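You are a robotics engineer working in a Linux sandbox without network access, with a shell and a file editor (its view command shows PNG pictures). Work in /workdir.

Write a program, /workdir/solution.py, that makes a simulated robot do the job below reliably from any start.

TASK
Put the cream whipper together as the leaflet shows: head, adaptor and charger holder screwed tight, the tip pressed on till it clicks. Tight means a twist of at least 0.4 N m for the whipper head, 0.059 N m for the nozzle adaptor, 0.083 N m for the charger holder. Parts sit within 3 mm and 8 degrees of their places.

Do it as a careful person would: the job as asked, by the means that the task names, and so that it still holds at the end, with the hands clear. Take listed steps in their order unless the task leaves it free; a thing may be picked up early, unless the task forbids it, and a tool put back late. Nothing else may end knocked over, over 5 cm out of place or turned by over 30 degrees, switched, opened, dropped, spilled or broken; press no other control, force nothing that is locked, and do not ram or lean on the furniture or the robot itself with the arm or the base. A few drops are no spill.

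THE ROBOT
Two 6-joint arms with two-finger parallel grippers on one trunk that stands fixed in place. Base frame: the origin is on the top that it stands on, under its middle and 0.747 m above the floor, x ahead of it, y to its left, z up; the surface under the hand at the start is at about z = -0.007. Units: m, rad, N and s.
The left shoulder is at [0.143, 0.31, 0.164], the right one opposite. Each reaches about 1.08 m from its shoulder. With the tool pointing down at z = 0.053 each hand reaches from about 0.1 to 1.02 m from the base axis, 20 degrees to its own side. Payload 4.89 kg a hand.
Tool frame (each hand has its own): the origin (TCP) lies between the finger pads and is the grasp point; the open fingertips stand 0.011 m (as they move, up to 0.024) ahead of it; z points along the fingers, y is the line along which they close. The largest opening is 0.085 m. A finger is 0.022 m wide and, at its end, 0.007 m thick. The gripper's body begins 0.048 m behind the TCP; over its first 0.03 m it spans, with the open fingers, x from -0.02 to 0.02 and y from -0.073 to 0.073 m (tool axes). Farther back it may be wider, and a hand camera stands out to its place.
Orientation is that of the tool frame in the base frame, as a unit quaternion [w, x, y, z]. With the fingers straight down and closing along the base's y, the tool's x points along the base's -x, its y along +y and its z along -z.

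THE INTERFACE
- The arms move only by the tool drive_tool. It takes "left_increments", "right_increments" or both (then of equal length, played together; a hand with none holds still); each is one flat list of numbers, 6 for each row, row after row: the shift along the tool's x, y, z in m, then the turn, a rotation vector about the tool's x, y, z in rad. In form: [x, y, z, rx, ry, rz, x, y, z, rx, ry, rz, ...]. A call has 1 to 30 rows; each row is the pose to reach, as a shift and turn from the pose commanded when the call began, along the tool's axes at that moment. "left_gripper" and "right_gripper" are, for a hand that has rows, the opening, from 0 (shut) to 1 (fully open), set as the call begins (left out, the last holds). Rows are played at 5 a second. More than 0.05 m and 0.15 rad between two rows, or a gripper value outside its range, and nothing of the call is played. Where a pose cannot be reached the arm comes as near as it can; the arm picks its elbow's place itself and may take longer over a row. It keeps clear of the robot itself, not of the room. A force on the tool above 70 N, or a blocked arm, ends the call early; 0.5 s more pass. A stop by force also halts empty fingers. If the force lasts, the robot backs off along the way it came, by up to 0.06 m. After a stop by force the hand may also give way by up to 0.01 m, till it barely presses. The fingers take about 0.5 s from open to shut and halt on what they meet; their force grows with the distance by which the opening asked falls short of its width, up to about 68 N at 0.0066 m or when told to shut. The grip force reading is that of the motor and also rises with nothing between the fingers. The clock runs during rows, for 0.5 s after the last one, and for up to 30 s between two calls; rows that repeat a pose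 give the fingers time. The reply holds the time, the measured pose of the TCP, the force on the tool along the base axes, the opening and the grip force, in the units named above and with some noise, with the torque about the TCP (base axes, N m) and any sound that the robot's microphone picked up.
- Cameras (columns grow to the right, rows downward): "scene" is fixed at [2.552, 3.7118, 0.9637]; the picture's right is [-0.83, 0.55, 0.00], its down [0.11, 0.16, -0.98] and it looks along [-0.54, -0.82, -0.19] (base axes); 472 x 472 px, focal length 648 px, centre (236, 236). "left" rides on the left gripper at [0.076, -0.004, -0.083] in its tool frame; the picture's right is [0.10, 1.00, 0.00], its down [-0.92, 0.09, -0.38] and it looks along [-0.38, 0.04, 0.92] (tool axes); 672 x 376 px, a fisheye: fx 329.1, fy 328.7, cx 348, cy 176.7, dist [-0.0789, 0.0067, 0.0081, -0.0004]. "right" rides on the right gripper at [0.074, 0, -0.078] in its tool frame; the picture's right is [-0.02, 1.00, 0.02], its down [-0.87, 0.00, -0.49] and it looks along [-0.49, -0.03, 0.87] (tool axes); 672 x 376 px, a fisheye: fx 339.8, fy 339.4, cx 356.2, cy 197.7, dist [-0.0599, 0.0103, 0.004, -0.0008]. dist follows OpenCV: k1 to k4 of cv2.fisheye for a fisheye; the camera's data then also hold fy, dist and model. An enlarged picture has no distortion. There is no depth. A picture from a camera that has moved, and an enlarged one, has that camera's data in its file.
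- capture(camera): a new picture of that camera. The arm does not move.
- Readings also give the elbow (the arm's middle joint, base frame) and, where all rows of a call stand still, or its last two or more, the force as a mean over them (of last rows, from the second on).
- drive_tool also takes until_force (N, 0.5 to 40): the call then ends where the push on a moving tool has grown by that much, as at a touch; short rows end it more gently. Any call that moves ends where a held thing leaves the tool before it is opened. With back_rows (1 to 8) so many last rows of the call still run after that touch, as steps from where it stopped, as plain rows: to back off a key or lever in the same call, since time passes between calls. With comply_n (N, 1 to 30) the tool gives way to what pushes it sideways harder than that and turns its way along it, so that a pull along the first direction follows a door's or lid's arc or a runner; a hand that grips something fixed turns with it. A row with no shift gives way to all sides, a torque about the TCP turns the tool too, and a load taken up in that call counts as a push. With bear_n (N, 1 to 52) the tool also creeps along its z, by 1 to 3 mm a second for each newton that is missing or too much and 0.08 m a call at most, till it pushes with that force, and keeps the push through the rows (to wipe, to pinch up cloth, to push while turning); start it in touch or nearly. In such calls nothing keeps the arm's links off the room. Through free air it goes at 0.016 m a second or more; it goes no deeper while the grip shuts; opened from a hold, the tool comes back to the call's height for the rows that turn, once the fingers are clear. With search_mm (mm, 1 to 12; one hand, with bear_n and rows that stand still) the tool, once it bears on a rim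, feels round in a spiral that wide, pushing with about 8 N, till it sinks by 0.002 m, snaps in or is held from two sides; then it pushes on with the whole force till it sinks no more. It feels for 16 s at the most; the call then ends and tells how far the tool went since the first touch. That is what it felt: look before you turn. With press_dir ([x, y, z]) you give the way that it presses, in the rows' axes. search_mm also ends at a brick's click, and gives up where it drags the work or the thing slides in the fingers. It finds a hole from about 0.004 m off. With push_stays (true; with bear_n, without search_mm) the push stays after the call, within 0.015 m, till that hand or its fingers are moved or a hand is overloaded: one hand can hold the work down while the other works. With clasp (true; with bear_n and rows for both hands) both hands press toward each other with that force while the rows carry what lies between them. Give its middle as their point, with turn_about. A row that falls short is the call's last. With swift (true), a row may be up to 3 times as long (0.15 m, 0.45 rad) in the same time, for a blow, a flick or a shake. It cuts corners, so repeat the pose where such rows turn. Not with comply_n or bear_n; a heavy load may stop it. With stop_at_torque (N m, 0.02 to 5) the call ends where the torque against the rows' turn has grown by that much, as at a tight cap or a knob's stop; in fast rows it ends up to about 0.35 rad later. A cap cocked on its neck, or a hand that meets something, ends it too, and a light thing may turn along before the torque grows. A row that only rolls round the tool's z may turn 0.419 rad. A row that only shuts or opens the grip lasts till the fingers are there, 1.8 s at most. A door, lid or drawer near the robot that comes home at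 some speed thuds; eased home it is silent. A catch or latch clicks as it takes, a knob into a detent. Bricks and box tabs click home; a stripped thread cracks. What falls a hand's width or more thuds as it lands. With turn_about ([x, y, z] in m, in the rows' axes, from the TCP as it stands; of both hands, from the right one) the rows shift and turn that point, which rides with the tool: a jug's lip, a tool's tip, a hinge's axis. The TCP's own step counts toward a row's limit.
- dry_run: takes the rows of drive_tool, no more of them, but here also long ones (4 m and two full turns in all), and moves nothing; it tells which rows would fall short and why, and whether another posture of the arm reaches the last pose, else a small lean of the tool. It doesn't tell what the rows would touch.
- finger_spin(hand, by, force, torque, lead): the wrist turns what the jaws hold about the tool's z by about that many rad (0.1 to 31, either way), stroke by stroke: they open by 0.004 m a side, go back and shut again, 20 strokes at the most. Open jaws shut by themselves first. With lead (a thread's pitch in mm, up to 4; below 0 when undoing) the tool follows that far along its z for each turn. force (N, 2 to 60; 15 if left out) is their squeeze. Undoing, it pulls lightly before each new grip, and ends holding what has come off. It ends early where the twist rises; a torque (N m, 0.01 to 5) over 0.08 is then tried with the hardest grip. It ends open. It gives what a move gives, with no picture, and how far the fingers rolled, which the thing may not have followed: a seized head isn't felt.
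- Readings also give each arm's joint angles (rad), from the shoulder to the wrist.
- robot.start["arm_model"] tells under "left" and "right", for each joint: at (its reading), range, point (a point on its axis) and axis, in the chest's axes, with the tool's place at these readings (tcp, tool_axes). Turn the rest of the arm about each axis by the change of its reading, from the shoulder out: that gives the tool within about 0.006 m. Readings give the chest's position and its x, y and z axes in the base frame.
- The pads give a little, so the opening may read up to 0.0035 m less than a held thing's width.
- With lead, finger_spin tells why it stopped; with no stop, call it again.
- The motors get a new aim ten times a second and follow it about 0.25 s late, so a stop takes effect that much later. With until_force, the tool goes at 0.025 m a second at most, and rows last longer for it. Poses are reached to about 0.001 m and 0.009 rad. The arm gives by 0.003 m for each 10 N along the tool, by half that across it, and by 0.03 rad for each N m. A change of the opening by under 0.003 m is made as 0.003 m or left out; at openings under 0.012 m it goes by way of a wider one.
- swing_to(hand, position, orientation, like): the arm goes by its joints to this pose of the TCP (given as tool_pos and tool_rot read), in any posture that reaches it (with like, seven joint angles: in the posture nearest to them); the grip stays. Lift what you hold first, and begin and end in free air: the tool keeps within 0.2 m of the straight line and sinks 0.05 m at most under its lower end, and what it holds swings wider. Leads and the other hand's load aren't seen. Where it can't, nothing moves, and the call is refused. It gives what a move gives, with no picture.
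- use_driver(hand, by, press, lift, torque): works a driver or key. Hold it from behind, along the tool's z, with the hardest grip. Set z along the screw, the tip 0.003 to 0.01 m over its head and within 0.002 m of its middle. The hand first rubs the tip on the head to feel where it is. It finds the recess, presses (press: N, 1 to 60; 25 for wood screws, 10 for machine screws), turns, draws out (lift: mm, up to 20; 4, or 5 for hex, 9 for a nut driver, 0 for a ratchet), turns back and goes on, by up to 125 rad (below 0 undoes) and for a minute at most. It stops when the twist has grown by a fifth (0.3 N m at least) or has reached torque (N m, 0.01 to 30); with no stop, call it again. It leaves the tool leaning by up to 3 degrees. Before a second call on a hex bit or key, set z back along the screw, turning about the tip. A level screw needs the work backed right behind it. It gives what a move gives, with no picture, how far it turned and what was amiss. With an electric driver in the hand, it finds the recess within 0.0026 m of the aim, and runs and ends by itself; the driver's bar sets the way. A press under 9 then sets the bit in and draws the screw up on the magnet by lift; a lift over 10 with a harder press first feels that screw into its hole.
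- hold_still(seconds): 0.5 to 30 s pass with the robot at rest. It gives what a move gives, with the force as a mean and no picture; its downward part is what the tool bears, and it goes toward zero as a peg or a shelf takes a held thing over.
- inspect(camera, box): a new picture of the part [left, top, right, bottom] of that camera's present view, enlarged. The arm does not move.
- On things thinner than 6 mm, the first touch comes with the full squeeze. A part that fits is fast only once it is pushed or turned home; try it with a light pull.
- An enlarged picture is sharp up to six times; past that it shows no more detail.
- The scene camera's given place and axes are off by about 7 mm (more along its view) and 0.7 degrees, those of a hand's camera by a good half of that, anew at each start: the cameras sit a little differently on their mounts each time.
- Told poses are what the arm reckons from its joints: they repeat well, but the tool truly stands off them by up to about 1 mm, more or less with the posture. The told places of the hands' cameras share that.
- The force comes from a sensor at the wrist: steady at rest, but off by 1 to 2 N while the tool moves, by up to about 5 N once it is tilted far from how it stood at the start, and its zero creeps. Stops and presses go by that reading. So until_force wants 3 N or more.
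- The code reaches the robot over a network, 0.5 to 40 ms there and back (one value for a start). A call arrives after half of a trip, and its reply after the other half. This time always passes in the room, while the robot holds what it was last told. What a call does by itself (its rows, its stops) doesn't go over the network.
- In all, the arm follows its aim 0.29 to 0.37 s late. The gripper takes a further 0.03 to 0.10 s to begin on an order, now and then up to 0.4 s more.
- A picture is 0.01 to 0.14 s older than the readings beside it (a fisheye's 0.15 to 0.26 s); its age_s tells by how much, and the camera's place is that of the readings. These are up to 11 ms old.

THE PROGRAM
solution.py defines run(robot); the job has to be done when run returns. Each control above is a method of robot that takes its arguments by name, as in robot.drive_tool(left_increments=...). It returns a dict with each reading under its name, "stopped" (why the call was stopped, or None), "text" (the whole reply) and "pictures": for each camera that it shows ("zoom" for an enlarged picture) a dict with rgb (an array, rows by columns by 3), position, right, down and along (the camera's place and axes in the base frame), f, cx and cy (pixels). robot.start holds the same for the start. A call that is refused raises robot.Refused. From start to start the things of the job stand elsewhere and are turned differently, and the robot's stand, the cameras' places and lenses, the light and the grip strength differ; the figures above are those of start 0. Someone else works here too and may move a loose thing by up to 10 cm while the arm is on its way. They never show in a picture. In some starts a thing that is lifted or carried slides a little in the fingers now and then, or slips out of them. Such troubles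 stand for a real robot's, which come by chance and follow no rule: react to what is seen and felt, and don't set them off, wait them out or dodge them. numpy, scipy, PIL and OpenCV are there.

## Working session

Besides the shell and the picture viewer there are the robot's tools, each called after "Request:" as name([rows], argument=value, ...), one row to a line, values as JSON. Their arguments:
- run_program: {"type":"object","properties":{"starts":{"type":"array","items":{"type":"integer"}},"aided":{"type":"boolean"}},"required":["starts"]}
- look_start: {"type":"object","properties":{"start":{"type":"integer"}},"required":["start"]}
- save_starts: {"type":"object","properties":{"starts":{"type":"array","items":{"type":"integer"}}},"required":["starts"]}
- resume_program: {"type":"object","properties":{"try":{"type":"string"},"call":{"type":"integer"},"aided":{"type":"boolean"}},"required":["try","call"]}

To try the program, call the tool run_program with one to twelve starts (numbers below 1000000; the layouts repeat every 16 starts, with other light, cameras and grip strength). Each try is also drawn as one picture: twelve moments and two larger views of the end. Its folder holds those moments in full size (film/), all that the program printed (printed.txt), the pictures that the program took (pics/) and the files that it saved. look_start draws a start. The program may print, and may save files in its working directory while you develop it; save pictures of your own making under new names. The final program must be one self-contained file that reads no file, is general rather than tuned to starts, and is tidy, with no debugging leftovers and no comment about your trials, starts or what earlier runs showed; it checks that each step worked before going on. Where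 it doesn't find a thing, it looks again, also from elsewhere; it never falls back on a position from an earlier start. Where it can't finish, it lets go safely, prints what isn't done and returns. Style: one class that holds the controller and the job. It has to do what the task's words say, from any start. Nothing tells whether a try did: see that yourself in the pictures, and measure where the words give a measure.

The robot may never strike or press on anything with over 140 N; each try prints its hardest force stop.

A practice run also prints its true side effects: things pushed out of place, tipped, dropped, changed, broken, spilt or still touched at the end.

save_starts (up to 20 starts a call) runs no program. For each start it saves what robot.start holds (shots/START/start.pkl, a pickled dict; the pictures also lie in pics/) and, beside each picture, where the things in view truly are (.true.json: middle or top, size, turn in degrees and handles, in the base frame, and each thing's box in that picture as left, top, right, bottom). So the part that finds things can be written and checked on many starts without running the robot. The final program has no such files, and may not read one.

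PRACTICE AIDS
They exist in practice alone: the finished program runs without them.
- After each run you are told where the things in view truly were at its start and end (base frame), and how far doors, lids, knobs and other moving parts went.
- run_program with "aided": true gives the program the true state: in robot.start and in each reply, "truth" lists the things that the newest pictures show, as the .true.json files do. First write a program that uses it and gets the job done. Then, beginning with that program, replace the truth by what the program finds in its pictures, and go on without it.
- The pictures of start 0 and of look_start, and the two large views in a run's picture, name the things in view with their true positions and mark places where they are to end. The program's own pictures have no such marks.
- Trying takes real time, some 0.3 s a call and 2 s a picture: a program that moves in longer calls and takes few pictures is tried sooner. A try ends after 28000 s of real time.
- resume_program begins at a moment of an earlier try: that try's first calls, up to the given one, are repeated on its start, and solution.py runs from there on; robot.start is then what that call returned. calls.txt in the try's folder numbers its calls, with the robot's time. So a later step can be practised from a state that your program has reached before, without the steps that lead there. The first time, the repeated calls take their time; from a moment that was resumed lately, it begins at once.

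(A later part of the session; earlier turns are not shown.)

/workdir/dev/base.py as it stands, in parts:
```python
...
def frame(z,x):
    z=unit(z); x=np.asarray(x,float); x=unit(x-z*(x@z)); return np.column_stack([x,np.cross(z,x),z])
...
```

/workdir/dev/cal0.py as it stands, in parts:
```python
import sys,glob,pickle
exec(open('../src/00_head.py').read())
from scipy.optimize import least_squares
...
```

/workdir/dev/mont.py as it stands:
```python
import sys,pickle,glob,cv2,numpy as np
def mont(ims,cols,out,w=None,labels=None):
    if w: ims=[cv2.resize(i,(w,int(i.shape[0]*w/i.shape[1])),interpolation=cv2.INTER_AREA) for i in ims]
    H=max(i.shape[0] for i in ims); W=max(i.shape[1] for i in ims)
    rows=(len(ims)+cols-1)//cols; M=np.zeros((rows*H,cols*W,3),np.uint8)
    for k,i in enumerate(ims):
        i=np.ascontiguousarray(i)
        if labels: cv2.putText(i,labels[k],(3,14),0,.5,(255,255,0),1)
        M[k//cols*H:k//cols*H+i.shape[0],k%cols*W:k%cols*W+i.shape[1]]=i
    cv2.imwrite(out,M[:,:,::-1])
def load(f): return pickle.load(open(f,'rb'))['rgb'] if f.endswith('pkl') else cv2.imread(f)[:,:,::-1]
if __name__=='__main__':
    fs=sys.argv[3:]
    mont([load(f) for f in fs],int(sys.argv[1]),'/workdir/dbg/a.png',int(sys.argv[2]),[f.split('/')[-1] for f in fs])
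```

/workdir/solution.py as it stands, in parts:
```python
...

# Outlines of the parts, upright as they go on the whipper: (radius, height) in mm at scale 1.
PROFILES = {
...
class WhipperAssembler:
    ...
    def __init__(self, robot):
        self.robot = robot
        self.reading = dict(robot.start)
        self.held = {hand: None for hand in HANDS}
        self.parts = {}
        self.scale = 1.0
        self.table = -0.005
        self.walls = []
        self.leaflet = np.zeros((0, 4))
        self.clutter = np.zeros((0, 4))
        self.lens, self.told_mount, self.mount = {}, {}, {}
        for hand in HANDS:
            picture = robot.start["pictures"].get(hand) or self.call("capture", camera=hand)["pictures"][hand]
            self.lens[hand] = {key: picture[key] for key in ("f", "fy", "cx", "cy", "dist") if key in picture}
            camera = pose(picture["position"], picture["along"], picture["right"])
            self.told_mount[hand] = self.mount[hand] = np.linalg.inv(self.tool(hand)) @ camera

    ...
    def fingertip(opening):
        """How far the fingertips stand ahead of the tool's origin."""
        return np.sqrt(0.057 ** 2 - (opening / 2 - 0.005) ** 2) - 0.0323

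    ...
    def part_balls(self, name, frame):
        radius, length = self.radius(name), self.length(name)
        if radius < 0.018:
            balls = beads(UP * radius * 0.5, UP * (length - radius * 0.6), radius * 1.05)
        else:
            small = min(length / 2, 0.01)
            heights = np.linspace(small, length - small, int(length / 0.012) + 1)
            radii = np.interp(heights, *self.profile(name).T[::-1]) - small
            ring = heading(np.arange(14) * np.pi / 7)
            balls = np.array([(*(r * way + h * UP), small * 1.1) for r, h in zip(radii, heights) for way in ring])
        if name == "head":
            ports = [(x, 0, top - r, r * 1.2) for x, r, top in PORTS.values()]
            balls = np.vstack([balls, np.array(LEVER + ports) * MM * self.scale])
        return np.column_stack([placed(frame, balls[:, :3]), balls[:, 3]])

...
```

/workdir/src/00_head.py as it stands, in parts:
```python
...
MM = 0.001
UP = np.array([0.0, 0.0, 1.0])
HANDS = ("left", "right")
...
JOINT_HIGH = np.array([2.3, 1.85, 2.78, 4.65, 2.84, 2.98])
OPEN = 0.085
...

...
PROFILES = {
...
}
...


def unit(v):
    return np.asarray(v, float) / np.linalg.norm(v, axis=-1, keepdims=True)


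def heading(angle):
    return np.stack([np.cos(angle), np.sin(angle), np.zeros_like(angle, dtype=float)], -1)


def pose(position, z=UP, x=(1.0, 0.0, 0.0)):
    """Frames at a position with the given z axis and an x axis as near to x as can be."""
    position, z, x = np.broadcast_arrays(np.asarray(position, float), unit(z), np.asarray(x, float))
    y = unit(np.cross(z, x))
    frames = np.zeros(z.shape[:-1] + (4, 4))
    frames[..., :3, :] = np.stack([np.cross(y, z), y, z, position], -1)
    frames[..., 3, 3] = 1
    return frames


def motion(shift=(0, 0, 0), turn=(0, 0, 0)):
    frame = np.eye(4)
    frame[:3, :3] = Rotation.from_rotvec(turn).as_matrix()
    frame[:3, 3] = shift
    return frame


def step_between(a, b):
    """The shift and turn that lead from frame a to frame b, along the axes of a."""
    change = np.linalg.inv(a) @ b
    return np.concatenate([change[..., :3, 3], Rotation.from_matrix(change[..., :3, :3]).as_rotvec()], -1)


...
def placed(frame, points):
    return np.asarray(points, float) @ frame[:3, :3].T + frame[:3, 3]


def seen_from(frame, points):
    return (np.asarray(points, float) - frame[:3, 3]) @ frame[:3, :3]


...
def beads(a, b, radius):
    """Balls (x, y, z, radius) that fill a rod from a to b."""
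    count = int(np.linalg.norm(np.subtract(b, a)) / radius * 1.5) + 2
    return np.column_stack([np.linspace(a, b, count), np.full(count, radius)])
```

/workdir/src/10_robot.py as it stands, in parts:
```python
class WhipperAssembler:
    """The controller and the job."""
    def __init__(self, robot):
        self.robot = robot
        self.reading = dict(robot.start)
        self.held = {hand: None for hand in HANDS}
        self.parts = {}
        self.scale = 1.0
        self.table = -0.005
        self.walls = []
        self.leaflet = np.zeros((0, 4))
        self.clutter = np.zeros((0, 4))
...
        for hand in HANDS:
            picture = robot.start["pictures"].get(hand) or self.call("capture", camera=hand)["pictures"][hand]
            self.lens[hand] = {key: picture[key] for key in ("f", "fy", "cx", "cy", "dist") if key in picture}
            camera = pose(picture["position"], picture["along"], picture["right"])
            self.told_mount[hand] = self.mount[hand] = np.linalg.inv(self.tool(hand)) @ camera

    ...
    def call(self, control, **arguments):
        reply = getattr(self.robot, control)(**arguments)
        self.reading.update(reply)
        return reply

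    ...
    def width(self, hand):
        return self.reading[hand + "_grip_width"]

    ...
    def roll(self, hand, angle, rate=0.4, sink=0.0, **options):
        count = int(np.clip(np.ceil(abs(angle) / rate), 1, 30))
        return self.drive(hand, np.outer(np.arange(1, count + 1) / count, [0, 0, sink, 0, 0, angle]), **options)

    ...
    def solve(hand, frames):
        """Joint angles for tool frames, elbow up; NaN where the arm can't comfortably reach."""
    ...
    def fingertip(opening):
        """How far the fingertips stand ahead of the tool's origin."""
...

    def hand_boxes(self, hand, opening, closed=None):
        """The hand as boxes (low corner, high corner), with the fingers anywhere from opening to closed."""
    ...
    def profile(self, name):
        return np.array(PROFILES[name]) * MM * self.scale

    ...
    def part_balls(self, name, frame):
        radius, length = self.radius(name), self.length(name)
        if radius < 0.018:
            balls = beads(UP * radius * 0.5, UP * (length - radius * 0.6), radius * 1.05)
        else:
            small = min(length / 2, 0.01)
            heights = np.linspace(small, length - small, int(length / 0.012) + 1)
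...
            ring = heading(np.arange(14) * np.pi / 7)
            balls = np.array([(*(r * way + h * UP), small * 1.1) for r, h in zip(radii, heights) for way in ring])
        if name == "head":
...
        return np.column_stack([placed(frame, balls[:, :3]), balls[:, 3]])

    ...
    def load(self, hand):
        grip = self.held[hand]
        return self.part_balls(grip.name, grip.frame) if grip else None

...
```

```bash
cd /workdir/src && python3 - <<'EOF'
s=open('00_head.py').read()
a=s.index('# Outlines of the parts'); b=s.index('def unit(v)')
s=s[:a]+'''# Half sections of the round things, upright as they go on the whipper: (radius, height) in mm.
# All sizes share one scale, which is measured.
PROFILES = {
    "bottle": [(0, 0), (28.5, 0), (28.5, 95), (27.6, 101), (22, 107.5), (22, 122), (19.2, 122), (19.2, 20), (0, 20)],
    "gasket": [(14.03, 0), (17.6, 0), (18.3, 6.5), (22, 6.5), (22, 9.4), (14.03, 9.4)],
    "head": [(23, 0), (27.1, 0), (27.1, 23.5), (24.9, 26.5), (0, 26.5), (0, 18), (23, 18)],
    "piston": [(0, 0), (2.9, 0), (3.65, 0.9), (3.65, 10), (5.72, 10), (5.72, 20.7), (4.9, 21.7), (1.85, 21.7),
               (1.85, 19), (0, 19)],
    "adaptor": [(6.9, 0), (8.7, 0), (9.5, 0.9), (9.5, 28.1), (8.7, 29), (4.05, 29), (4.05, 37.2), (3.3, 38), (2, 38),
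                (2, 26), (6.9, 26)],
    "charger": [(0, 0), (3.3, 0), (3.95, 0.7), (3.95, 11.3), (6.7, 15), (8.45, 20), (8.45, 51.5), (7.3, 56.2),
                (4, 59.9), (0, 61)],
    "holder": [(9.6, 0), (12.35, 0), (12.35, 64), (11.3, 69.3), (7, 72), (0, 72), (0, 66), (9.6, 62)],
    "tip": [(5.2, 0), (7.55, 0), (7.55, 13.3), (6.8, 17), (8, 24.7), (7.65, 31), (5.2, 39.6), (3.6, 39.6), (4.2, 1.2)],
    "valve port": [(0, 26), (6.2, 26), (6.2, 37), (5.67, 39.65), (4.8, 39.65), (4.1, 38), (4.1, 28), (0, 28)],
    "gas port": [(0, 26), (9, 26), (9, 35), (8.3, 37.8), (5.9, 37.8), (4.4, 35.8), (4.4, 27), (0, 27)],
    "lever": [(0, 0), (3.8, 0), (3.8, 15.5), (0, 15.5)],
}
PARTS = ("bottle", "gasket", "head", "piston", "adaptor", "charger", "holder", "tip")
PORTS = {"valve port": -16.05, "gas port": 15.05}
LEVER = np.array([(0, 13, 28.5), (0, 28, 29.5), (0, 40.5, 21), (0, 47.3, 5.3)])


'''+s[b:]
open('00_head.py','w').write(s)
s=open('10_robot.py').read()
s=s.replace('''            radii = np.interp(heights, *self.profile(name).T[::-1]) - small
''','''            radii = np.where(heights > 0.108 * self.scale, self.radius("gasket"), radius) - small
''')
s=s.replace('''            ports = [(x, 0, top - r, r * 1.2) for x, r, top in PORTS.values()]
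            balls = np.vstack([balls, np.array(LEVER + ports) * MM * self.scale])
''','''            extras = [beads(a, b, 5) for a, b in zip(LEVER, LEVER[1:])] + [[(x, 0, 32, 10)] for x in PORTS.values()]
            balls = np.vstack([balls, np.vstack(extras) * MM * self.scale])
''')
s=s.replace('''        self.lens, self.told_mount, self.mount = {}, {}, {}
''','''        self.lens, self.told_mount, self.mount, self.table_tone = {}, {}, {}, {}
        self.sections = {name: self.section(profile) for name, profile in PROFILES.items()}
''')
open('10_robot.py','w').write(s)
EOF
cat > 20_vision.py <<'EOF'
    # ------------------------------------------------------------------ pictures

    def make_view(self, hand, picture):
        """A picture with its true camera pose and its colours relative to the table's."""
        tool = pose(picture["position"], picture["along"], picture["right"]) @ np.linalg.inv(self.told_mount[hand])
        rgb = picture["rgb"][..., :3].astype(np.float32)
        smooth = cv2.GaussianBlur(rgb, (0, 0), 0.7 if "dist" in picture else 1.1)
        mix = np.array([[1, 0, 1 / 3], [-1, -1, 1 / 3], [0, 1, 1 / 3]], np.float32)
        view = SimpleNamespace(hand=hand, lens=picture, tool=tool, camera=tool @ self.mount[hand],
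                               opening=self.width(hand), colour=smooth @ mix * np.float32([1.2, 1.2, 1]),
                               tone=np.log(smooth + 12) @ mix, size=np.array(rgb.shape[1::-1]))
        if hand in self.table_tone:
            self.balance(view)
        return view

    def balance(self, view):
        """Takes the table's tone out of a view."""
        tone = view.tone[::6, ::6].reshape(-1, 3) - self.table_tone[view.hand]
        bare = tone[np.all(np.abs(tone) < [0.06, 0.06, 0.6], 1)]
        view.tone -= self.table_tone[view.hand] + (np.median(bare, 0) if len(bare) > 0.15 * len(tone) else 0)

    def look(self, hand):
        return self.make_view(hand, self.call("capture", camera=hand)["pictures"][hand])

    def zoom(self, hand, point, radius):
        """An enlarged picture of a ball round the point."""
        camera = self.tool(hand) @ self.mount[hand]
        middle = self.project(SimpleNamespace(camera=camera, lens=self.lens[hand]), point)
        half = max(self.lens[hand]["f"] * radius / np.linalg.norm(point - camera[:3, 3]), 45)
        middle = np.clip(middle, 20, PICTURE - 20)
        box = np.clip([middle - half, middle + half], 0, PICTURE).astype(int).ravel().tolist()
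        return self.make_view(hand, self.call("inspect", camera=hand, box=box)["pictures"]["zoom"])

    @staticmethod
    def project(view, points):
        lens, local = view.lens, seen_from(view.camera, points)
        if "dist" in lens:
            across = np.hypot(local[..., 0], local[..., 1]) + 1e-12
            angle = np.minimum(np.arctan2(across, local[..., 2]), 1.6)
            gain = angle * np.polyval([*lens["dist"][::-1], 1], angle ** 2) / across
        else:
            gain = 1 / np.maximum(local[..., 2], 1e-3)
        focal = [lens["f"], lens.get("fy", lens["f"])]
        return local[..., :2] * gain[..., None] * focal + [lens["cx"] - 0.5, lens["cy"] - 0.5]

    @staticmethod
    def sample(image, pixels, outside=None):
        """The image's values at an array of pixel positions."""
        flat = pixels.reshape(-1, 2).astype(np.float32)
        sheet = np.resize(flat, (len(flat) // 1024 + 1, 1024, 2))
        border = cv2.BORDER_REPLICATE if outside is None else cv2.BORDER_CONSTANT
        values = cv2.remap(image, sheet, None, cv2.INTER_LINEAR, borderMode=border, borderValue=(outside or 0,) * 4)
        return values.reshape((-1,) + image.shape[2:])[:len(flat)].reshape(pixels.shape[:-1] + image.shape[2:])

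    @staticmethod
    def likeness(name, tone):
        """From 0 to 1, how well a tone suits a part."""
        red, blue, light = np.moveaxis(tone, -1, 0)
        margins = {
            "gasket": lambda: [(blue - 0.2) / 0.15, (blue + 0.8 * red - 0.03) / 0.1, (-red - 0.06) / 0.1],
            "piston": lambda: [(red - 0.33) / 0.2, (red + blue - 0.12) / 0.2],
            "adaptor": lambda: [(-blue - 0.25) / 0.25, (-blue - red - 0.05) / 0.2],
            "charger": lambda: [(blue - red - 0.17) / 0.16, (-red - 0.08) / 0.1, (0.08 - 0.8 * red - blue) / 0.1],
            "holder": lambda: [(-light - 0.5) / 0.3, (red + 0.02) / 0.08, (0.3 - np.hypot(red - 0.1, blue)) / 0.1],
            "tip": lambda: [(red - 0.055) / 0.06, (light + 0.1) / 0.25, (0.25 - np.hypot(red - 0.1, blue)) / 0.1],
            "lever": lambda: [(-light - 0.5) / 0.3, (0.3 - np.hypot(red - 0.1, blue)) / 0.1],
        }
        return np.clip(0.5 + np.min(margins[name](), 0), 0, 1) if name in margins else None

    def behind_fingers(self, view, points):
        eye, ends = self.mount[view.hand][:3, 3], seen_from(view.tool, points)
        boxes = self.hand_boxes(view.hand, view.opening)[:9] + np.array([[-1], [1]]) * 0.4 * MM
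        reach = (boxes[:, :, None] - eye) / (ends - eye + 1e-12)
        enter, leave = reach.min(1).max(2), reach.max(1).min(2)
        return np.any((enter < leave) & (enter < 1), 0)

    # ------------------------------------------------------------------ outlines and their fit

    @staticmethod
    def section(profile):
        """A profile's inside as a picture with five pixels to the mm."""
        image = np.zeros((700, 200), np.uint8)
        cv2.fillPoly(image, [np.round((np.array(profile) + [0, 2]) * 5).astype(np.int32)], 1)
        return cv2.erode(image, np.ones((3, 3))).astype(bool)

    @staticmethod
    def contour(profile, eye, spacing):
        """Rows of point, tangent, outward direction and rim flag for the edges of a round thing."""
        corner = np.array(profile, float)
        side = np.roll(corner, -1, 0) - corner
        normal = unit(side)[:, ::-1] * [1, -1]
        distance, bearing = np.hypot(eye[0], eye[1]) + 1e-9, np.arctan2(eye[1], eye[0])
        rows = []
        for i, (radius, height) in enumerate(corner):
            before, after = normal[i - 1], normal[i]
            if radius > 0:
                angle = np.linspace(0, 2 * np.pi, max(int(2 * np.pi * radius / spacing), 12), endpoint=False)
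                faces = [n[0] * (distance * np.cos(angle) - radius) + n[1] * (eye[2] - height) for n in (before, after)]
                convex = before[0] * after[1] > before[1] * after[0]
                rim = (faces[0] * faces[1] < 0) & convex
                crease = (np.minimum(*faces) > 0) & (before @ after < 0.8) & convex
                way, mean = heading(angle + bearing), before + after
                rows.append(np.column_stack([way * radius + UP * height, np.cross(UP, way),
                                             way * mean[0] + UP * mean[1], rim])[rim | crease])
            cosine = (after[0] * radius + after[1] * (height - eye[2])) / (after[0] * distance + 1e-12)
            if after[0] > 0 and abs(cosine) < 1:
                count = max(int(np.linalg.norm(side[i]) / spacing), 1)
                line = corner[i] + (np.arange(count)[:, None] + 0.5) / count * side[i]
                for sign in (-1, 1):
                    plane = np.array([heading(bearing + sign * np.arccos(cosine)), UP])
                    rest = np.r_[unit(side[i]) @ plane, after @ plane, 1]
                    rows.append(np.column_stack([line @ plane, np.tile(rest, (count, 1))]))
        return np.vstack(rows)

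    @staticmethod
    def solids(name):
        """The round things that make up a part, each with its frame in mm."""
        found = [(name, np.eye(4))]
        if name == "head":
            found += [(port, motion((x, 0, 0))) for port, x in PORTS.items()]
            found += [("lever", pose(a, b - a)) for a, b in zip(LEVER, LEVER[1:])]
        return found

    def outline(self, solids, view, frame):
        """The edges of solids that a view can see: points, tangents, outward directions, and whose rim each is."""
        inverse = np.linalg.inv(frame)
        eye = placed(inverse, view.camera[:3, 3])
        rows, owners = [], []
        for name, local in solids:
            spacing = 0.6 + max(radius for radius, _ in PROFILES[name]) / 16
            edge = self.contour(PROFILES[name], seen_from(local, eye), spacing)
            if name == "lever":
                edge = edge[edge[:, 5] > 0.9]
            if name == "bottle":
                edge = edge[(edge[:, 2] > 120) | (np.arange(len(edge)) % 3 == 0)]
            turn = local[:3, :3].T
            rows.append(np.hstack([placed(local, edge[:, :3]), edge[:, 3:6] @ turn, edge[:, 6:9] @ turn]))
            owners.append(np.where(edge[:, 9] > 0, name, ""))
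        rows, owners = np.vstack(rows), np.concatenate(owners)
        rays = rows[:, None, :3] + np.geomspace(0.8, 90, 44)[:, None] * unit(eye - rows[:, None, :3])
        points = placed(frame, rows[:, :3])
        hidden = self.behind_fingers(view, points)
        for name, local in solids:
            x, y, z = np.moveaxis(seen_from(local, rays), -1, 0)
            cell = np.clip(z * 5 + 10.5, 0, 699).astype(int), np.minimum(np.hypot(x, y) * 5 + 0.5, 199).astype(int)
            hidden |= self.sections[name][cell].any(1)
        turn = frame[:3, :3].T
        return points[~hidden], rows[~hidden, 3:6] @ turn, rows[~hidden, 6:9] @ turn, owners[~hidden]

    def edge_candidates(self, view, pixels, normals, owners, reach):
        """Along each normal, the offsets and strengths of the three best edges."""
        offsets = np.arange(-reach - 4, reach + 5)
        line = pixels[:, None] + offsets[:, None] * normals[:, None]
        along = normals[:, None, ::-1] * [1, -1]
        strips = [self.sample(view.colour, line + along * k) for k in (-2, 0, 2)]
        slope = np.linalg.norm(np.gradient(np.mean(strips, 0), axis=1), axis=2)
        askew = np.linalg.norm(strips[2] - strips[0], axis=2) / 4
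        strength = np.maximum(slope - 1.2 * askew - 0.4, 0)
        strength = (strength / (strength + 2.5))[:, 4:-4]
        for name in set(owners):
            mine = owners == name
            like = self.likeness(name, self.sample(view.tone, line[mine]))
            if like is not None:
                strength[mine] *= 0.3 + 0.7 * like[:, :-8] * (1 - like[:, 8:])
        low, middle, high = slope[:, 3:-5], slope[:, 4:-4], slope[:, 5:-3]
        strength[(middle < low) | (middle <= high)] = 0
        exact = offsets[4:-4] + np.clip((high - low) / np.maximum(4 * middle - 2 * low - 2 * high, 1e-6), -0.5, 0.5)
        best = np.argsort(-strength, axis=1)[:, :3]
        return np.take_along_axis(exact, best, 1), np.take_along_axis(strength, best, 1)

    @staticmethod
    def consensus(slopes, offsets, strengths, state, tolerance, draws):
        """The change of a pose's parameters that brings most outline points onto edges."""
        count, size = slopes.shape
        changes = np.zeros((1, size))

        def agreement(trials):
            miss = offsets - (trials @ slopes.T)[..., None]
            return strengths / (1 + (miss / tolerance) ** 2 / 2) ** 2

        def score(trials):
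            return agreement(trials).max(2).mean(1) - 0.004 * np.sum((state + trials) ** 2, 1)

        def least_squares(weights, rows, targets):
            weighted = (rows * weights[..., None]).transpose(0, 2, 1)
            right = weighted @ targets[..., None] - tolerance ** 2 * state[:, None]
            return np.linalg.solve(weighted @ rows + tolerance ** 2 * np.eye(size), right)[..., 0]

        if draws:
            chance = strengths.ravel().astype(float) ** 3 + 1e-9
            drawn = np.random.default_rng(0).choice(3 * count, (draws, max(size - 1, 2)), p=chance / chance.sum())
            trials = least_squares(np.ones(drawn.shape), slopes[drawn // 3], offsets.ravel()[drawn])
            changes = np.vstack([changes, trials[np.argsort(-score(trials))[:24]]])
        for _ in range(8):
            match = agreement(changes)
            changes = least_squares(match.max(2), slopes[None], offsets[np.arange(count), match.argmax(2)])
        best = changes[np.argmax(score(changes))]
        return best, agreement(best[None]).max(2).mean()

    def fit(self, views, outline, frame, pivot, spread):
        """Moves a frame until the outline lies on the views' edges.

        The spread tells how unsure the frame is: three shifts and three turns along the pivot's
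        axes, then its scale. Gives the frame and, from 0 to 1, how much of the outline was found.
        """
        basis = np.diag(spread)[np.asarray(spread) > 0]
        state, quality = np.zeros(len(basis)), 0.0

        def moved(values):
            change = values @ basis
            return pivot @ motion(change[:3], change[3:6]) @ np.diag([1 + change[6]] * 3 + [1]) @ np.linalg.inv(pivot)

        for sigmas, draws in ((2.5, 700), (1.0, 400), (0.3, 200), (0, 0)):
            here = moved(state)
            nudges = [moved(state + 0.01 * axis) @ np.linalg.inv(here) for axis in np.eye(len(basis))]
            lines = []
            for view in views:
                points, tangents, outwards, owners = outline(view, here @ frame)
                pixels = self.project(view, points)
                normals = unit(self.project(view, points + 0.01 * tangents) - pixels + 1e-12)[:, ::-1] * [1, -1]
                normals *= np.sign(np.sum((self.project(view, points + 0.01 * outwards) - pixels) * normals, 1))[:, None]
                slopes = np.column_stack([np.sum((self.project(view, placed(nudge, points)) - pixels) * normals, 1)
                                          for nudge in nudges]) * 100
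                inside = np.all((pixels > 3) & (pixels < view.size - 4), 1)
                if inside.sum() >= 8:
                    lines.append((view, pixels[inside], normals[inside], owners[inside], slopes[inside]))
            if not lines:
                return frame, 0.0
            slopes = np.vstack([line[4] for line in lines])
            reach = int(np.clip(sigmas * np.percentile(np.linalg.norm(slopes, axis=1), 70), 4, 110))
            offsets, strengths = map(np.vstack, zip(*(self.edge_candidates(*line[:4], reach) for line in lines)))
            change, quality = self.consensus(slopes, offsets, strengths, state, max(1.5, reach / 14), draws)
            state += change
        return moved(state) @ frame, quality

    def fit_solids(self, views, solids, frame, pivot, spread):
        """Fits a part's outline: its frame, how much of the outline was found, and its scale."""
        sized = frame @ np.diag([MM * self.scale] * 3 + [1])
        sized, quality = self.fit(views, lambda view, at: self.outline(solids, view, at), sized, pivot, spread)
        return pose(sized[:3, 3], sized[:3, 2], sized[:3, 0]), quality, np.linalg.norm(sized[:3, 2]) / MM

    def pad_outline(self, view, frame):
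        """The edges of the finger pads, in the form that outline gives; the frame is the tool's, in mm."""
        inner, tip = view.opening / 2 / MM + 0.15, self.fingertip(view.opening) / MM
        outer, seam, base = inner + 6.6, inner + 1.58, tip - 37.5
        edges = [((11, outer, base + 2), (11, outer, tip - 5), (0, 1, 0), ""),
                 ((11, seam, base + 2), (11, seam, tip - 5), (0, 1, 0), ""),
                 ((11, seam, base), (11, outer, base), (0, 0, -1), ""),
                 ((-6, inner, tip), (6, inner, tip), (0, -1, 1), "lever"),
                 ((-11, inner, base + 2), (-11, inner, tip - 5), (-1, -1, 0), "lever"),
                 ((-11, inner + 0.3, base), (-11, inner + 2, base), (-1, 0, -1), "")]
        rows, owners = [], []
        for (start, end, outward, owner), sign in itertools.product(edges, (-1, 1)):
            start, end, outward = np.array([start, end, outward]) * [1, sign, 1]
            for point in np.linspace(start, end, 14):
                rows.append([placed(frame, point), frame[:3, :3] @ unit(end - start), frame[:3, :3] @ outward])
                owners.append(owner)
        return (*np.array(rows).transpose(1, 0, 2), np.array(owners))

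    def fit_mount(self, views):
        """Where a camera truly sits on its hand, from pictures of the finger pads, and how well they were seen."""
        tool = views[0].tool
        sized = tool @ np.diag([MM, MM, MM, 1])
        for spread in ([4 * MM] * 3 + [0.008] * 3 + [0], [1 * MM] * 3 + [0.006] * 3 + [0]):
            sized, quality = self.fit(views, self.pad_outline, sized, tool, spread)
        return np.linalg.inv(pose(sized[:3, 3], sized[:3, 2], sized[:3, 0])) @ views[0].camera, quality

EOF
sed -i 's/^OPEN = 0.085/OPEN = 0.085\nPICTURE = np.array([672, 376])/' 00_head.py
python3 - <<'EOF'
s=open('10_robot.py').read()
s=s.replace("return np.sqrt(0.057 ** 2 - (opening / 2 - 0.005) ** 2) - 0.0323","return np.sqrt(0.0572 ** 2 - (opening / 2 - 0.0055) ** 2) - 0.0323")
open('10_robot.py','w').write(s)
import numpy as np
for w in(.0851,.04,0.011,0): print(np.sqrt(0.0572 ** 2 - (w / 2 - 0.0055) ** 2) - 0.0323)
EOF
cd ../dev; cat > off.py <<'EOF'
"""offline harness"""
import glob,pickle,time,sys
exec(''.join(open(f).read() for f in sorted(glob.glob('/workdir/src/[0-9]*.py'))))
from mont import mont
np.set_printoptions(precision=4,suppress=True,linewidth=170)
def loadp(pat): return [pickle.load(open(f,'rb')) for f in sorted(glob.glob(pat))]
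def machine(start):
    return WhipperAssembler(SimpleNamespace(start=pickle.load(open(f'/workdir/shots/{start}/start.pkl','rb'))))
def view(m,p):
    m.reading.update(p['state']); return m.make_view(p['hand'],p)
def draw(m,v,pts,im=None,col=(255,0,255)):
    im=np.ascontiguousarray(v.lens['rgb'][...,:3]).copy() if im is None else im
    for u in m.project(v,pts):
        if np.all(abs(u)<3000): cv2.circle(im,tuple(int(x) for x in np.round(u*8)),10,col,-1,cv2.LINE_AA,3)
    return im
def drawpart(m,v,name,F,im=None,col=(255,0,255),s=None):
    return draw(m,v,m.outline(m.solids(name),v,F@np.diag([MM*(s or m.scale)]*3+[1]))[0],im,col)
EOF
cat > t1.py <<'EOF'
from off import *
cal=pickle.load(open('../runs/007_start2/cal.dat','rb'))
ims=[];lab=[]
for run in ['007_start2']+[f'006_start{s}' for s in (0,2,3,5,6,10,11,12,13,14)]:
    m=machine(int(run.split('start')[1]))
    for h in HANDS:
        ps=[p for p in loadp(f'../runs/{run}/p*_finger.pkl') if p['hand']==h]
        m.table_tone[h]=np.median(view(m,ps[0]).tone[:200,400:].reshape(-1,3),0)
        vs=[view(m,p) for p in ps]; t=time.time(); M,q=m.fit_mount(vs)
        e=step_between(m.told_mount[h],M); print(run,h,(e[:3]*1e3).round(2),np.degrees(e[3:]).round(2),'q %.2f t %.2f'%(q,time.time()-t))
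        if run=='007_start2': print('     gasket-based',(cal[h][:3]*1e3).round(2),np.degrees(cal[h][3:6]).round(2))
        m.mount[h]=M; v=view(m,ps[0]); ims.append(draw(m,v,m.pad_outline(v,v.tool@np.diag([MM,MM,MM,1]))[0])); lab.append(run+h)
mont(ims[2:14],6,'../dbg/a.png',300,lab[2:14])
EOF
python3 t1.py
```

```text
0.011279094758840508
0.023031636520168097
0.0249
0.02463496289627315
007_start2 left [1.95 0.66 1.01] [-0.25  0.11 -0.3 ] q 0.84 t 0.10
     gasket-based [2.01 0.18 0.59] [-0.23  0.1  -0.2 ]
007_start2 right [-0.38  1.27  4.42] [-0.18  0.1   0.37] q 0.83 t 0.10
     gasket-based [-0.55  1.52  4.64] [-0.1   0.21  0.45]
006_start0 left [-1.53  3.09  3.6 ] [-0.2   0.12 -0.12] q 0.83 t 0.10
006_start0 right [ 3.98 -3.25 -2.01] [ 0.16 -0.09 -0.23] q 0.83 t 0.10
006_start2 left [1.99 0.64 1.03] [-0.27  0.1  -0.28] q 0.84 t 0.10
006_start2 right [-0.37  1.28  4.42] [-0.17  0.1   0.36] q 0.86 t 0.10
006_start3 left [ -0.69   0.23 -14.33] [-0.31  0.13 -0.09] q 0.83 t 0.10
006_start3 right [-0.56  3.06 -9.59] [-0.26  0.4  -0.03] q 0.77 t 0.10
006_start5 left [ 0.6  -0.24 -4.33] [-0.16 -0.17  0.09] q 0.81 t 0.10
006_start5 right [ 7.28  0.29 -1.63] [ 0.01  0.26 -0.34] q 0.79 t 0.10
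006_start6 left [1.12 2.15 4.17] [-0.05  0.19 -0.32] q 0.83 t 0.10
006_start6 right [ 3.42 -0.87  9.23] [-0.42 -0.12  0.05] q 0.85 t 0.10
006_start10 left [1.59 1.78 1.2 ] [0.31 0.1  0.07] q 0.81 t 0.10
006_start10 right [-0.09 -1.43  7.73] [-0.1  -0.01  0.09] q 0.82 t 0.10
006_start11 left [-2.42  2.59 -4.14] [ 0.05 -0.14  0.04] q 0.82 t 0.10
006_start11 right [ 1.31 -0.62  1.75] [ 0.41 -0.29 -0.21] q 0.82 t 0.10
006_start12 left [ 0.02 -1.51  1.03] [-0.17 -0.15  0.18] q 0.77 t 0.10
006_start12 right [2.19 0.58 5.31] [ 0.39 -0.16 -0.01] q 0.84 t 0.10
006_start13 left [ 4.24  1.84 -1.2 ] [-0.08 -0.11  0.09] q 0.82 t 0.10
006_start13 right [ 2.01 -0.03 -4.35] [-0.1   0.25  0.14] q 0.85 t 0.10
006_start14 left [ 1.75 -0.62 -3.8 ] [-0.11 -0.24 -0.03] q 0.84 t 0.10
006_start14 right [6.66 2.24 1.13] [ 0.08 -0.33 -0.01] q 0.82 t 0.10
```

View /workdir/dbg/a.png

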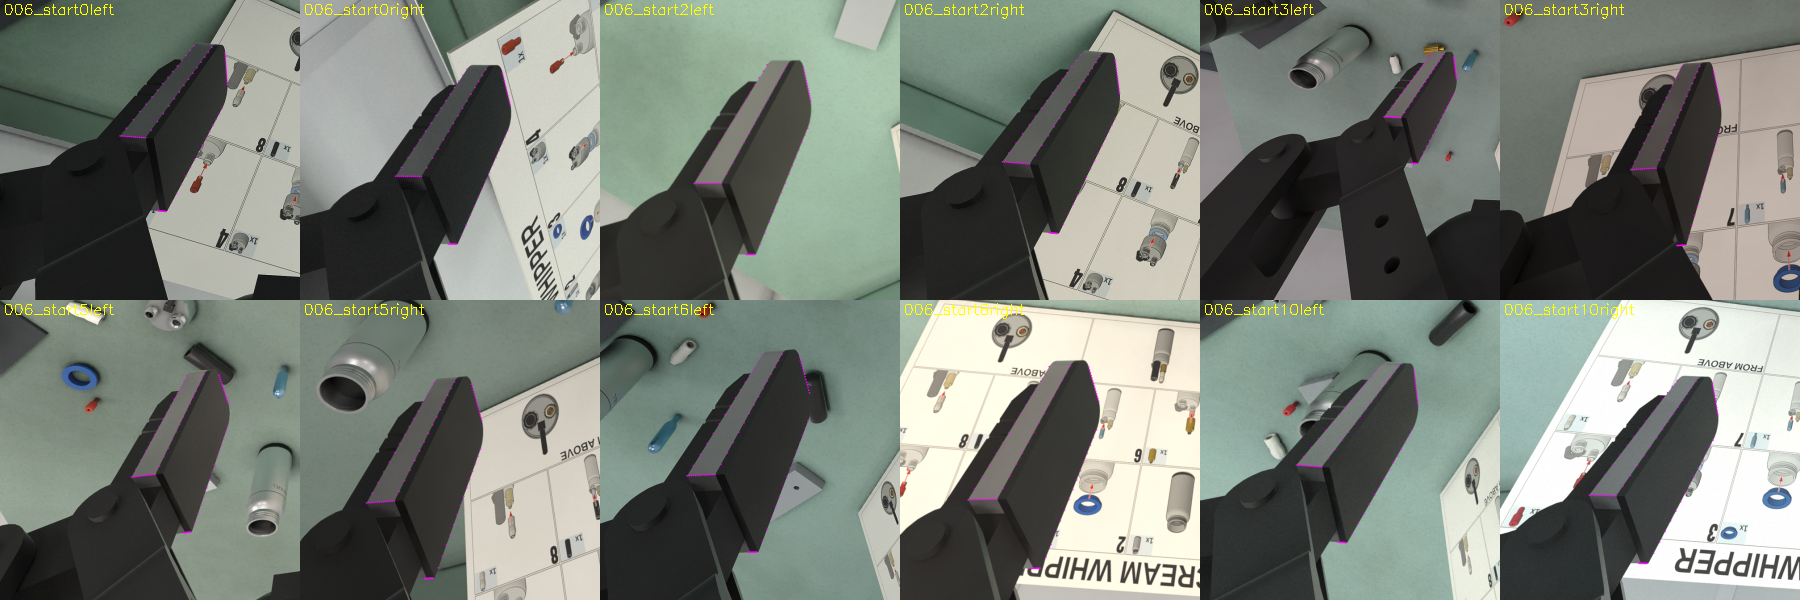

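```bash
cd /workdir && ls && cat src/00_head.py
```

```text
dbg
dev
pics
runs
shots
solution.py
src
start0
"""Puts a cream whipper together with two arms: one steadies the bottle, the other fits the parts."""
import itertools
from types import SimpleNamespace

import cv2
import numpy as np
from scipy import ndimage
from scipy.spatial.transform import Rotation

MM = 0.001
UP = np.array([0.0, 0.0, 1.0])
HANDS = ("left", "right")
OTHER = {"left": "right", "right": "left"}

# The right arm; the left one is its mirror image.
MIRROR = {"left": np.array([1.0, -1.0, 1.0]), "right": np.ones(3)}
SHOULDER = np.array([0.06, -0.42, 0.164])
UPPER_ARM, FOREARM, WRIST_SIDE, WRIST_LINK, HAND_LENGTH = 0.425, 0.392, 0.134, 0.1, 0.2423
JOINT_LOW = np.array([-1.6, -1.5, 0.25, -1.05, 0.3, -2.98])
JOINT_HIGH = np.array([2.3, 1.85, 2.78, 4.65, 2.84, 2.98])
OPEN = 0.085
PICTURE = np.array([672, 376])

# Half sections of the round things, upright as they go on the whipper: (radius, height) in mm.
# All sizes share one scale, which is measured.
PROFILES = {
    "bottle": [(0, 0), (28.5, 0), (28.5, 95), (27.6, 101), (22, 107.5), (22, 122), (19.2, 122), (19.2, 20), (0, 20)],
    "gasket": [(14.03, 0), (17.6, 0), (18.3, 6.5), (22, 6.5), (22, 9.4), (14.03, 9.4)],
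    "head": [(23, 0), (27.1, 0), (27.1, 23.5), (24.9, 26.5), (0, 26.5), (0, 18), (23, 18)],
    "piston": [(0, 0), (2.9, 0), (3.65, 0.9), (3.65, 10), (5.72, 10), (5.72, 20.7), (4.9, 21.7), (1.85, 21.7),
               (1.85, 19), (0, 19)],
    "adaptor": [(6.9, 0), (8.7, 0), (9.5, 0.9), (9.5, 28.1), (8.7, 29), (4.05, 29), (4.05, 37.2), (3.3, 38), (2, 38),
                (2, 26), (6.9, 26)],
    "charger": [(0, 0), (3.3, 0), (3.95, 0.7), (3.95, 11.3), (6.7, 15), (8.45, 20), (8.45, 51.5), (7.3, 56.2),
                (4, 59.9), (0, 61)],
    "holder": [(9.6, 0), (12.35, 0), (12.35, 64), (11.3, 69.3), (7, 72), (0, 72), (0, 66), (9.6, 62)],
    "tip": [(5.2, 0), (7.55, 0), (7.55, 13.3), (6.8, 17), (8, 24.7), (7.65, 31), (5.2, 39.6), (3.6, 39.6), (4.2, 1.2)],
    "valve port": [(0, 26), (6.2, 26), (6.2, 37), (5.67, 39.65), (4.8, 39.65), (4.1, 38), (4.1, 28), (0, 28)],
    "gas port": [(0, 26), (9, 26), (9, 35), (8.3, 37.8), (5.9, 37.8), (4.4, 35.8), (4.4, 27), (0, 27)],
    "lever": [(0, 0), (3.8, 0), (3.8, 15.5), (0, 15.5)],
}
PARTS = ("bottle", "gasket", "head", "piston", "adaptor", "charger", "holder", "tip")
PORTS = {"valve port": -16.05, "gas port": 15.05}
LEVER = np.array([(0, 13, 28.5), (0, 28, 29.5), (0, 40.5, 21), (0, 47.3, 5.3)])


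def unit(v):
    return np.asarray(v, float) / np.linalg.norm(v, axis=-1, keepdims=True)


def heading(angle):
    return np.stack([np.cos(angle), np.sin(angle), np.zeros_like(angle, dtype=float)], -1)


def pose(position, z=UP, x=(1.0, 0.0, 0.0)):
    """Frames at a position with the given z axis and an x axis as near to x as can be."""
    position, z, x = np.broadcast_arrays(np.asarray(position, float), unit(z), np.asarray(x, float))
    y = unit(np.cross(z, x))
    frames = np.zeros(z.shape[:-1] + (4, 4))
    frames[..., :3, :] = np.stack([np.cross(y, z), y, z, position], -1)
    frames[..., 3, 3] = 1
    return frames


def motion(shift=(0, 0, 0), turn=(0, 0, 0)):
    frame = np.eye(4)
    frame[:3, :3] = Rotation.from_rotvec(turn).as_matrix()
    frame[:3, 3] = shift
    return frame


def step_between(a, b):
    """The shift and turn that lead from frame a to frame b, along the axes of a."""
    change = np.linalg.inv(a) @ b
    return np.concatenate([change[..., :3, 3], Rotation.from_matrix(change[..., :3, :3]).as_rotvec()], -1)


def shifted(frame, shift):
    frame = frame.copy()
    frame[..., :3, 3] += shift
    return frame


def placed(frame, points):
    return np.asarray(points, float) @ frame[:3, :3].T + frame[:3, 3]


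def seen_from(frame, points):
    return (np.asarray(points, float) - frame[:3, 3]) @ frame[:3, :3]


def grid(*axes):
    return np.stack(np.meshgrid(*axes, indexing="ij"), -1).reshape(-1, len(axes)).astype(float)


def beads(a, b, radius):
    """Balls (x, y, z, radius) that fill a rod from a to b."""
    count = int(np.linalg.norm(np.subtract(b, a)) / radius * 1.5) + 2
    return np.column_stack([np.linspace(a, b, count), np.full(count, radius)])
```

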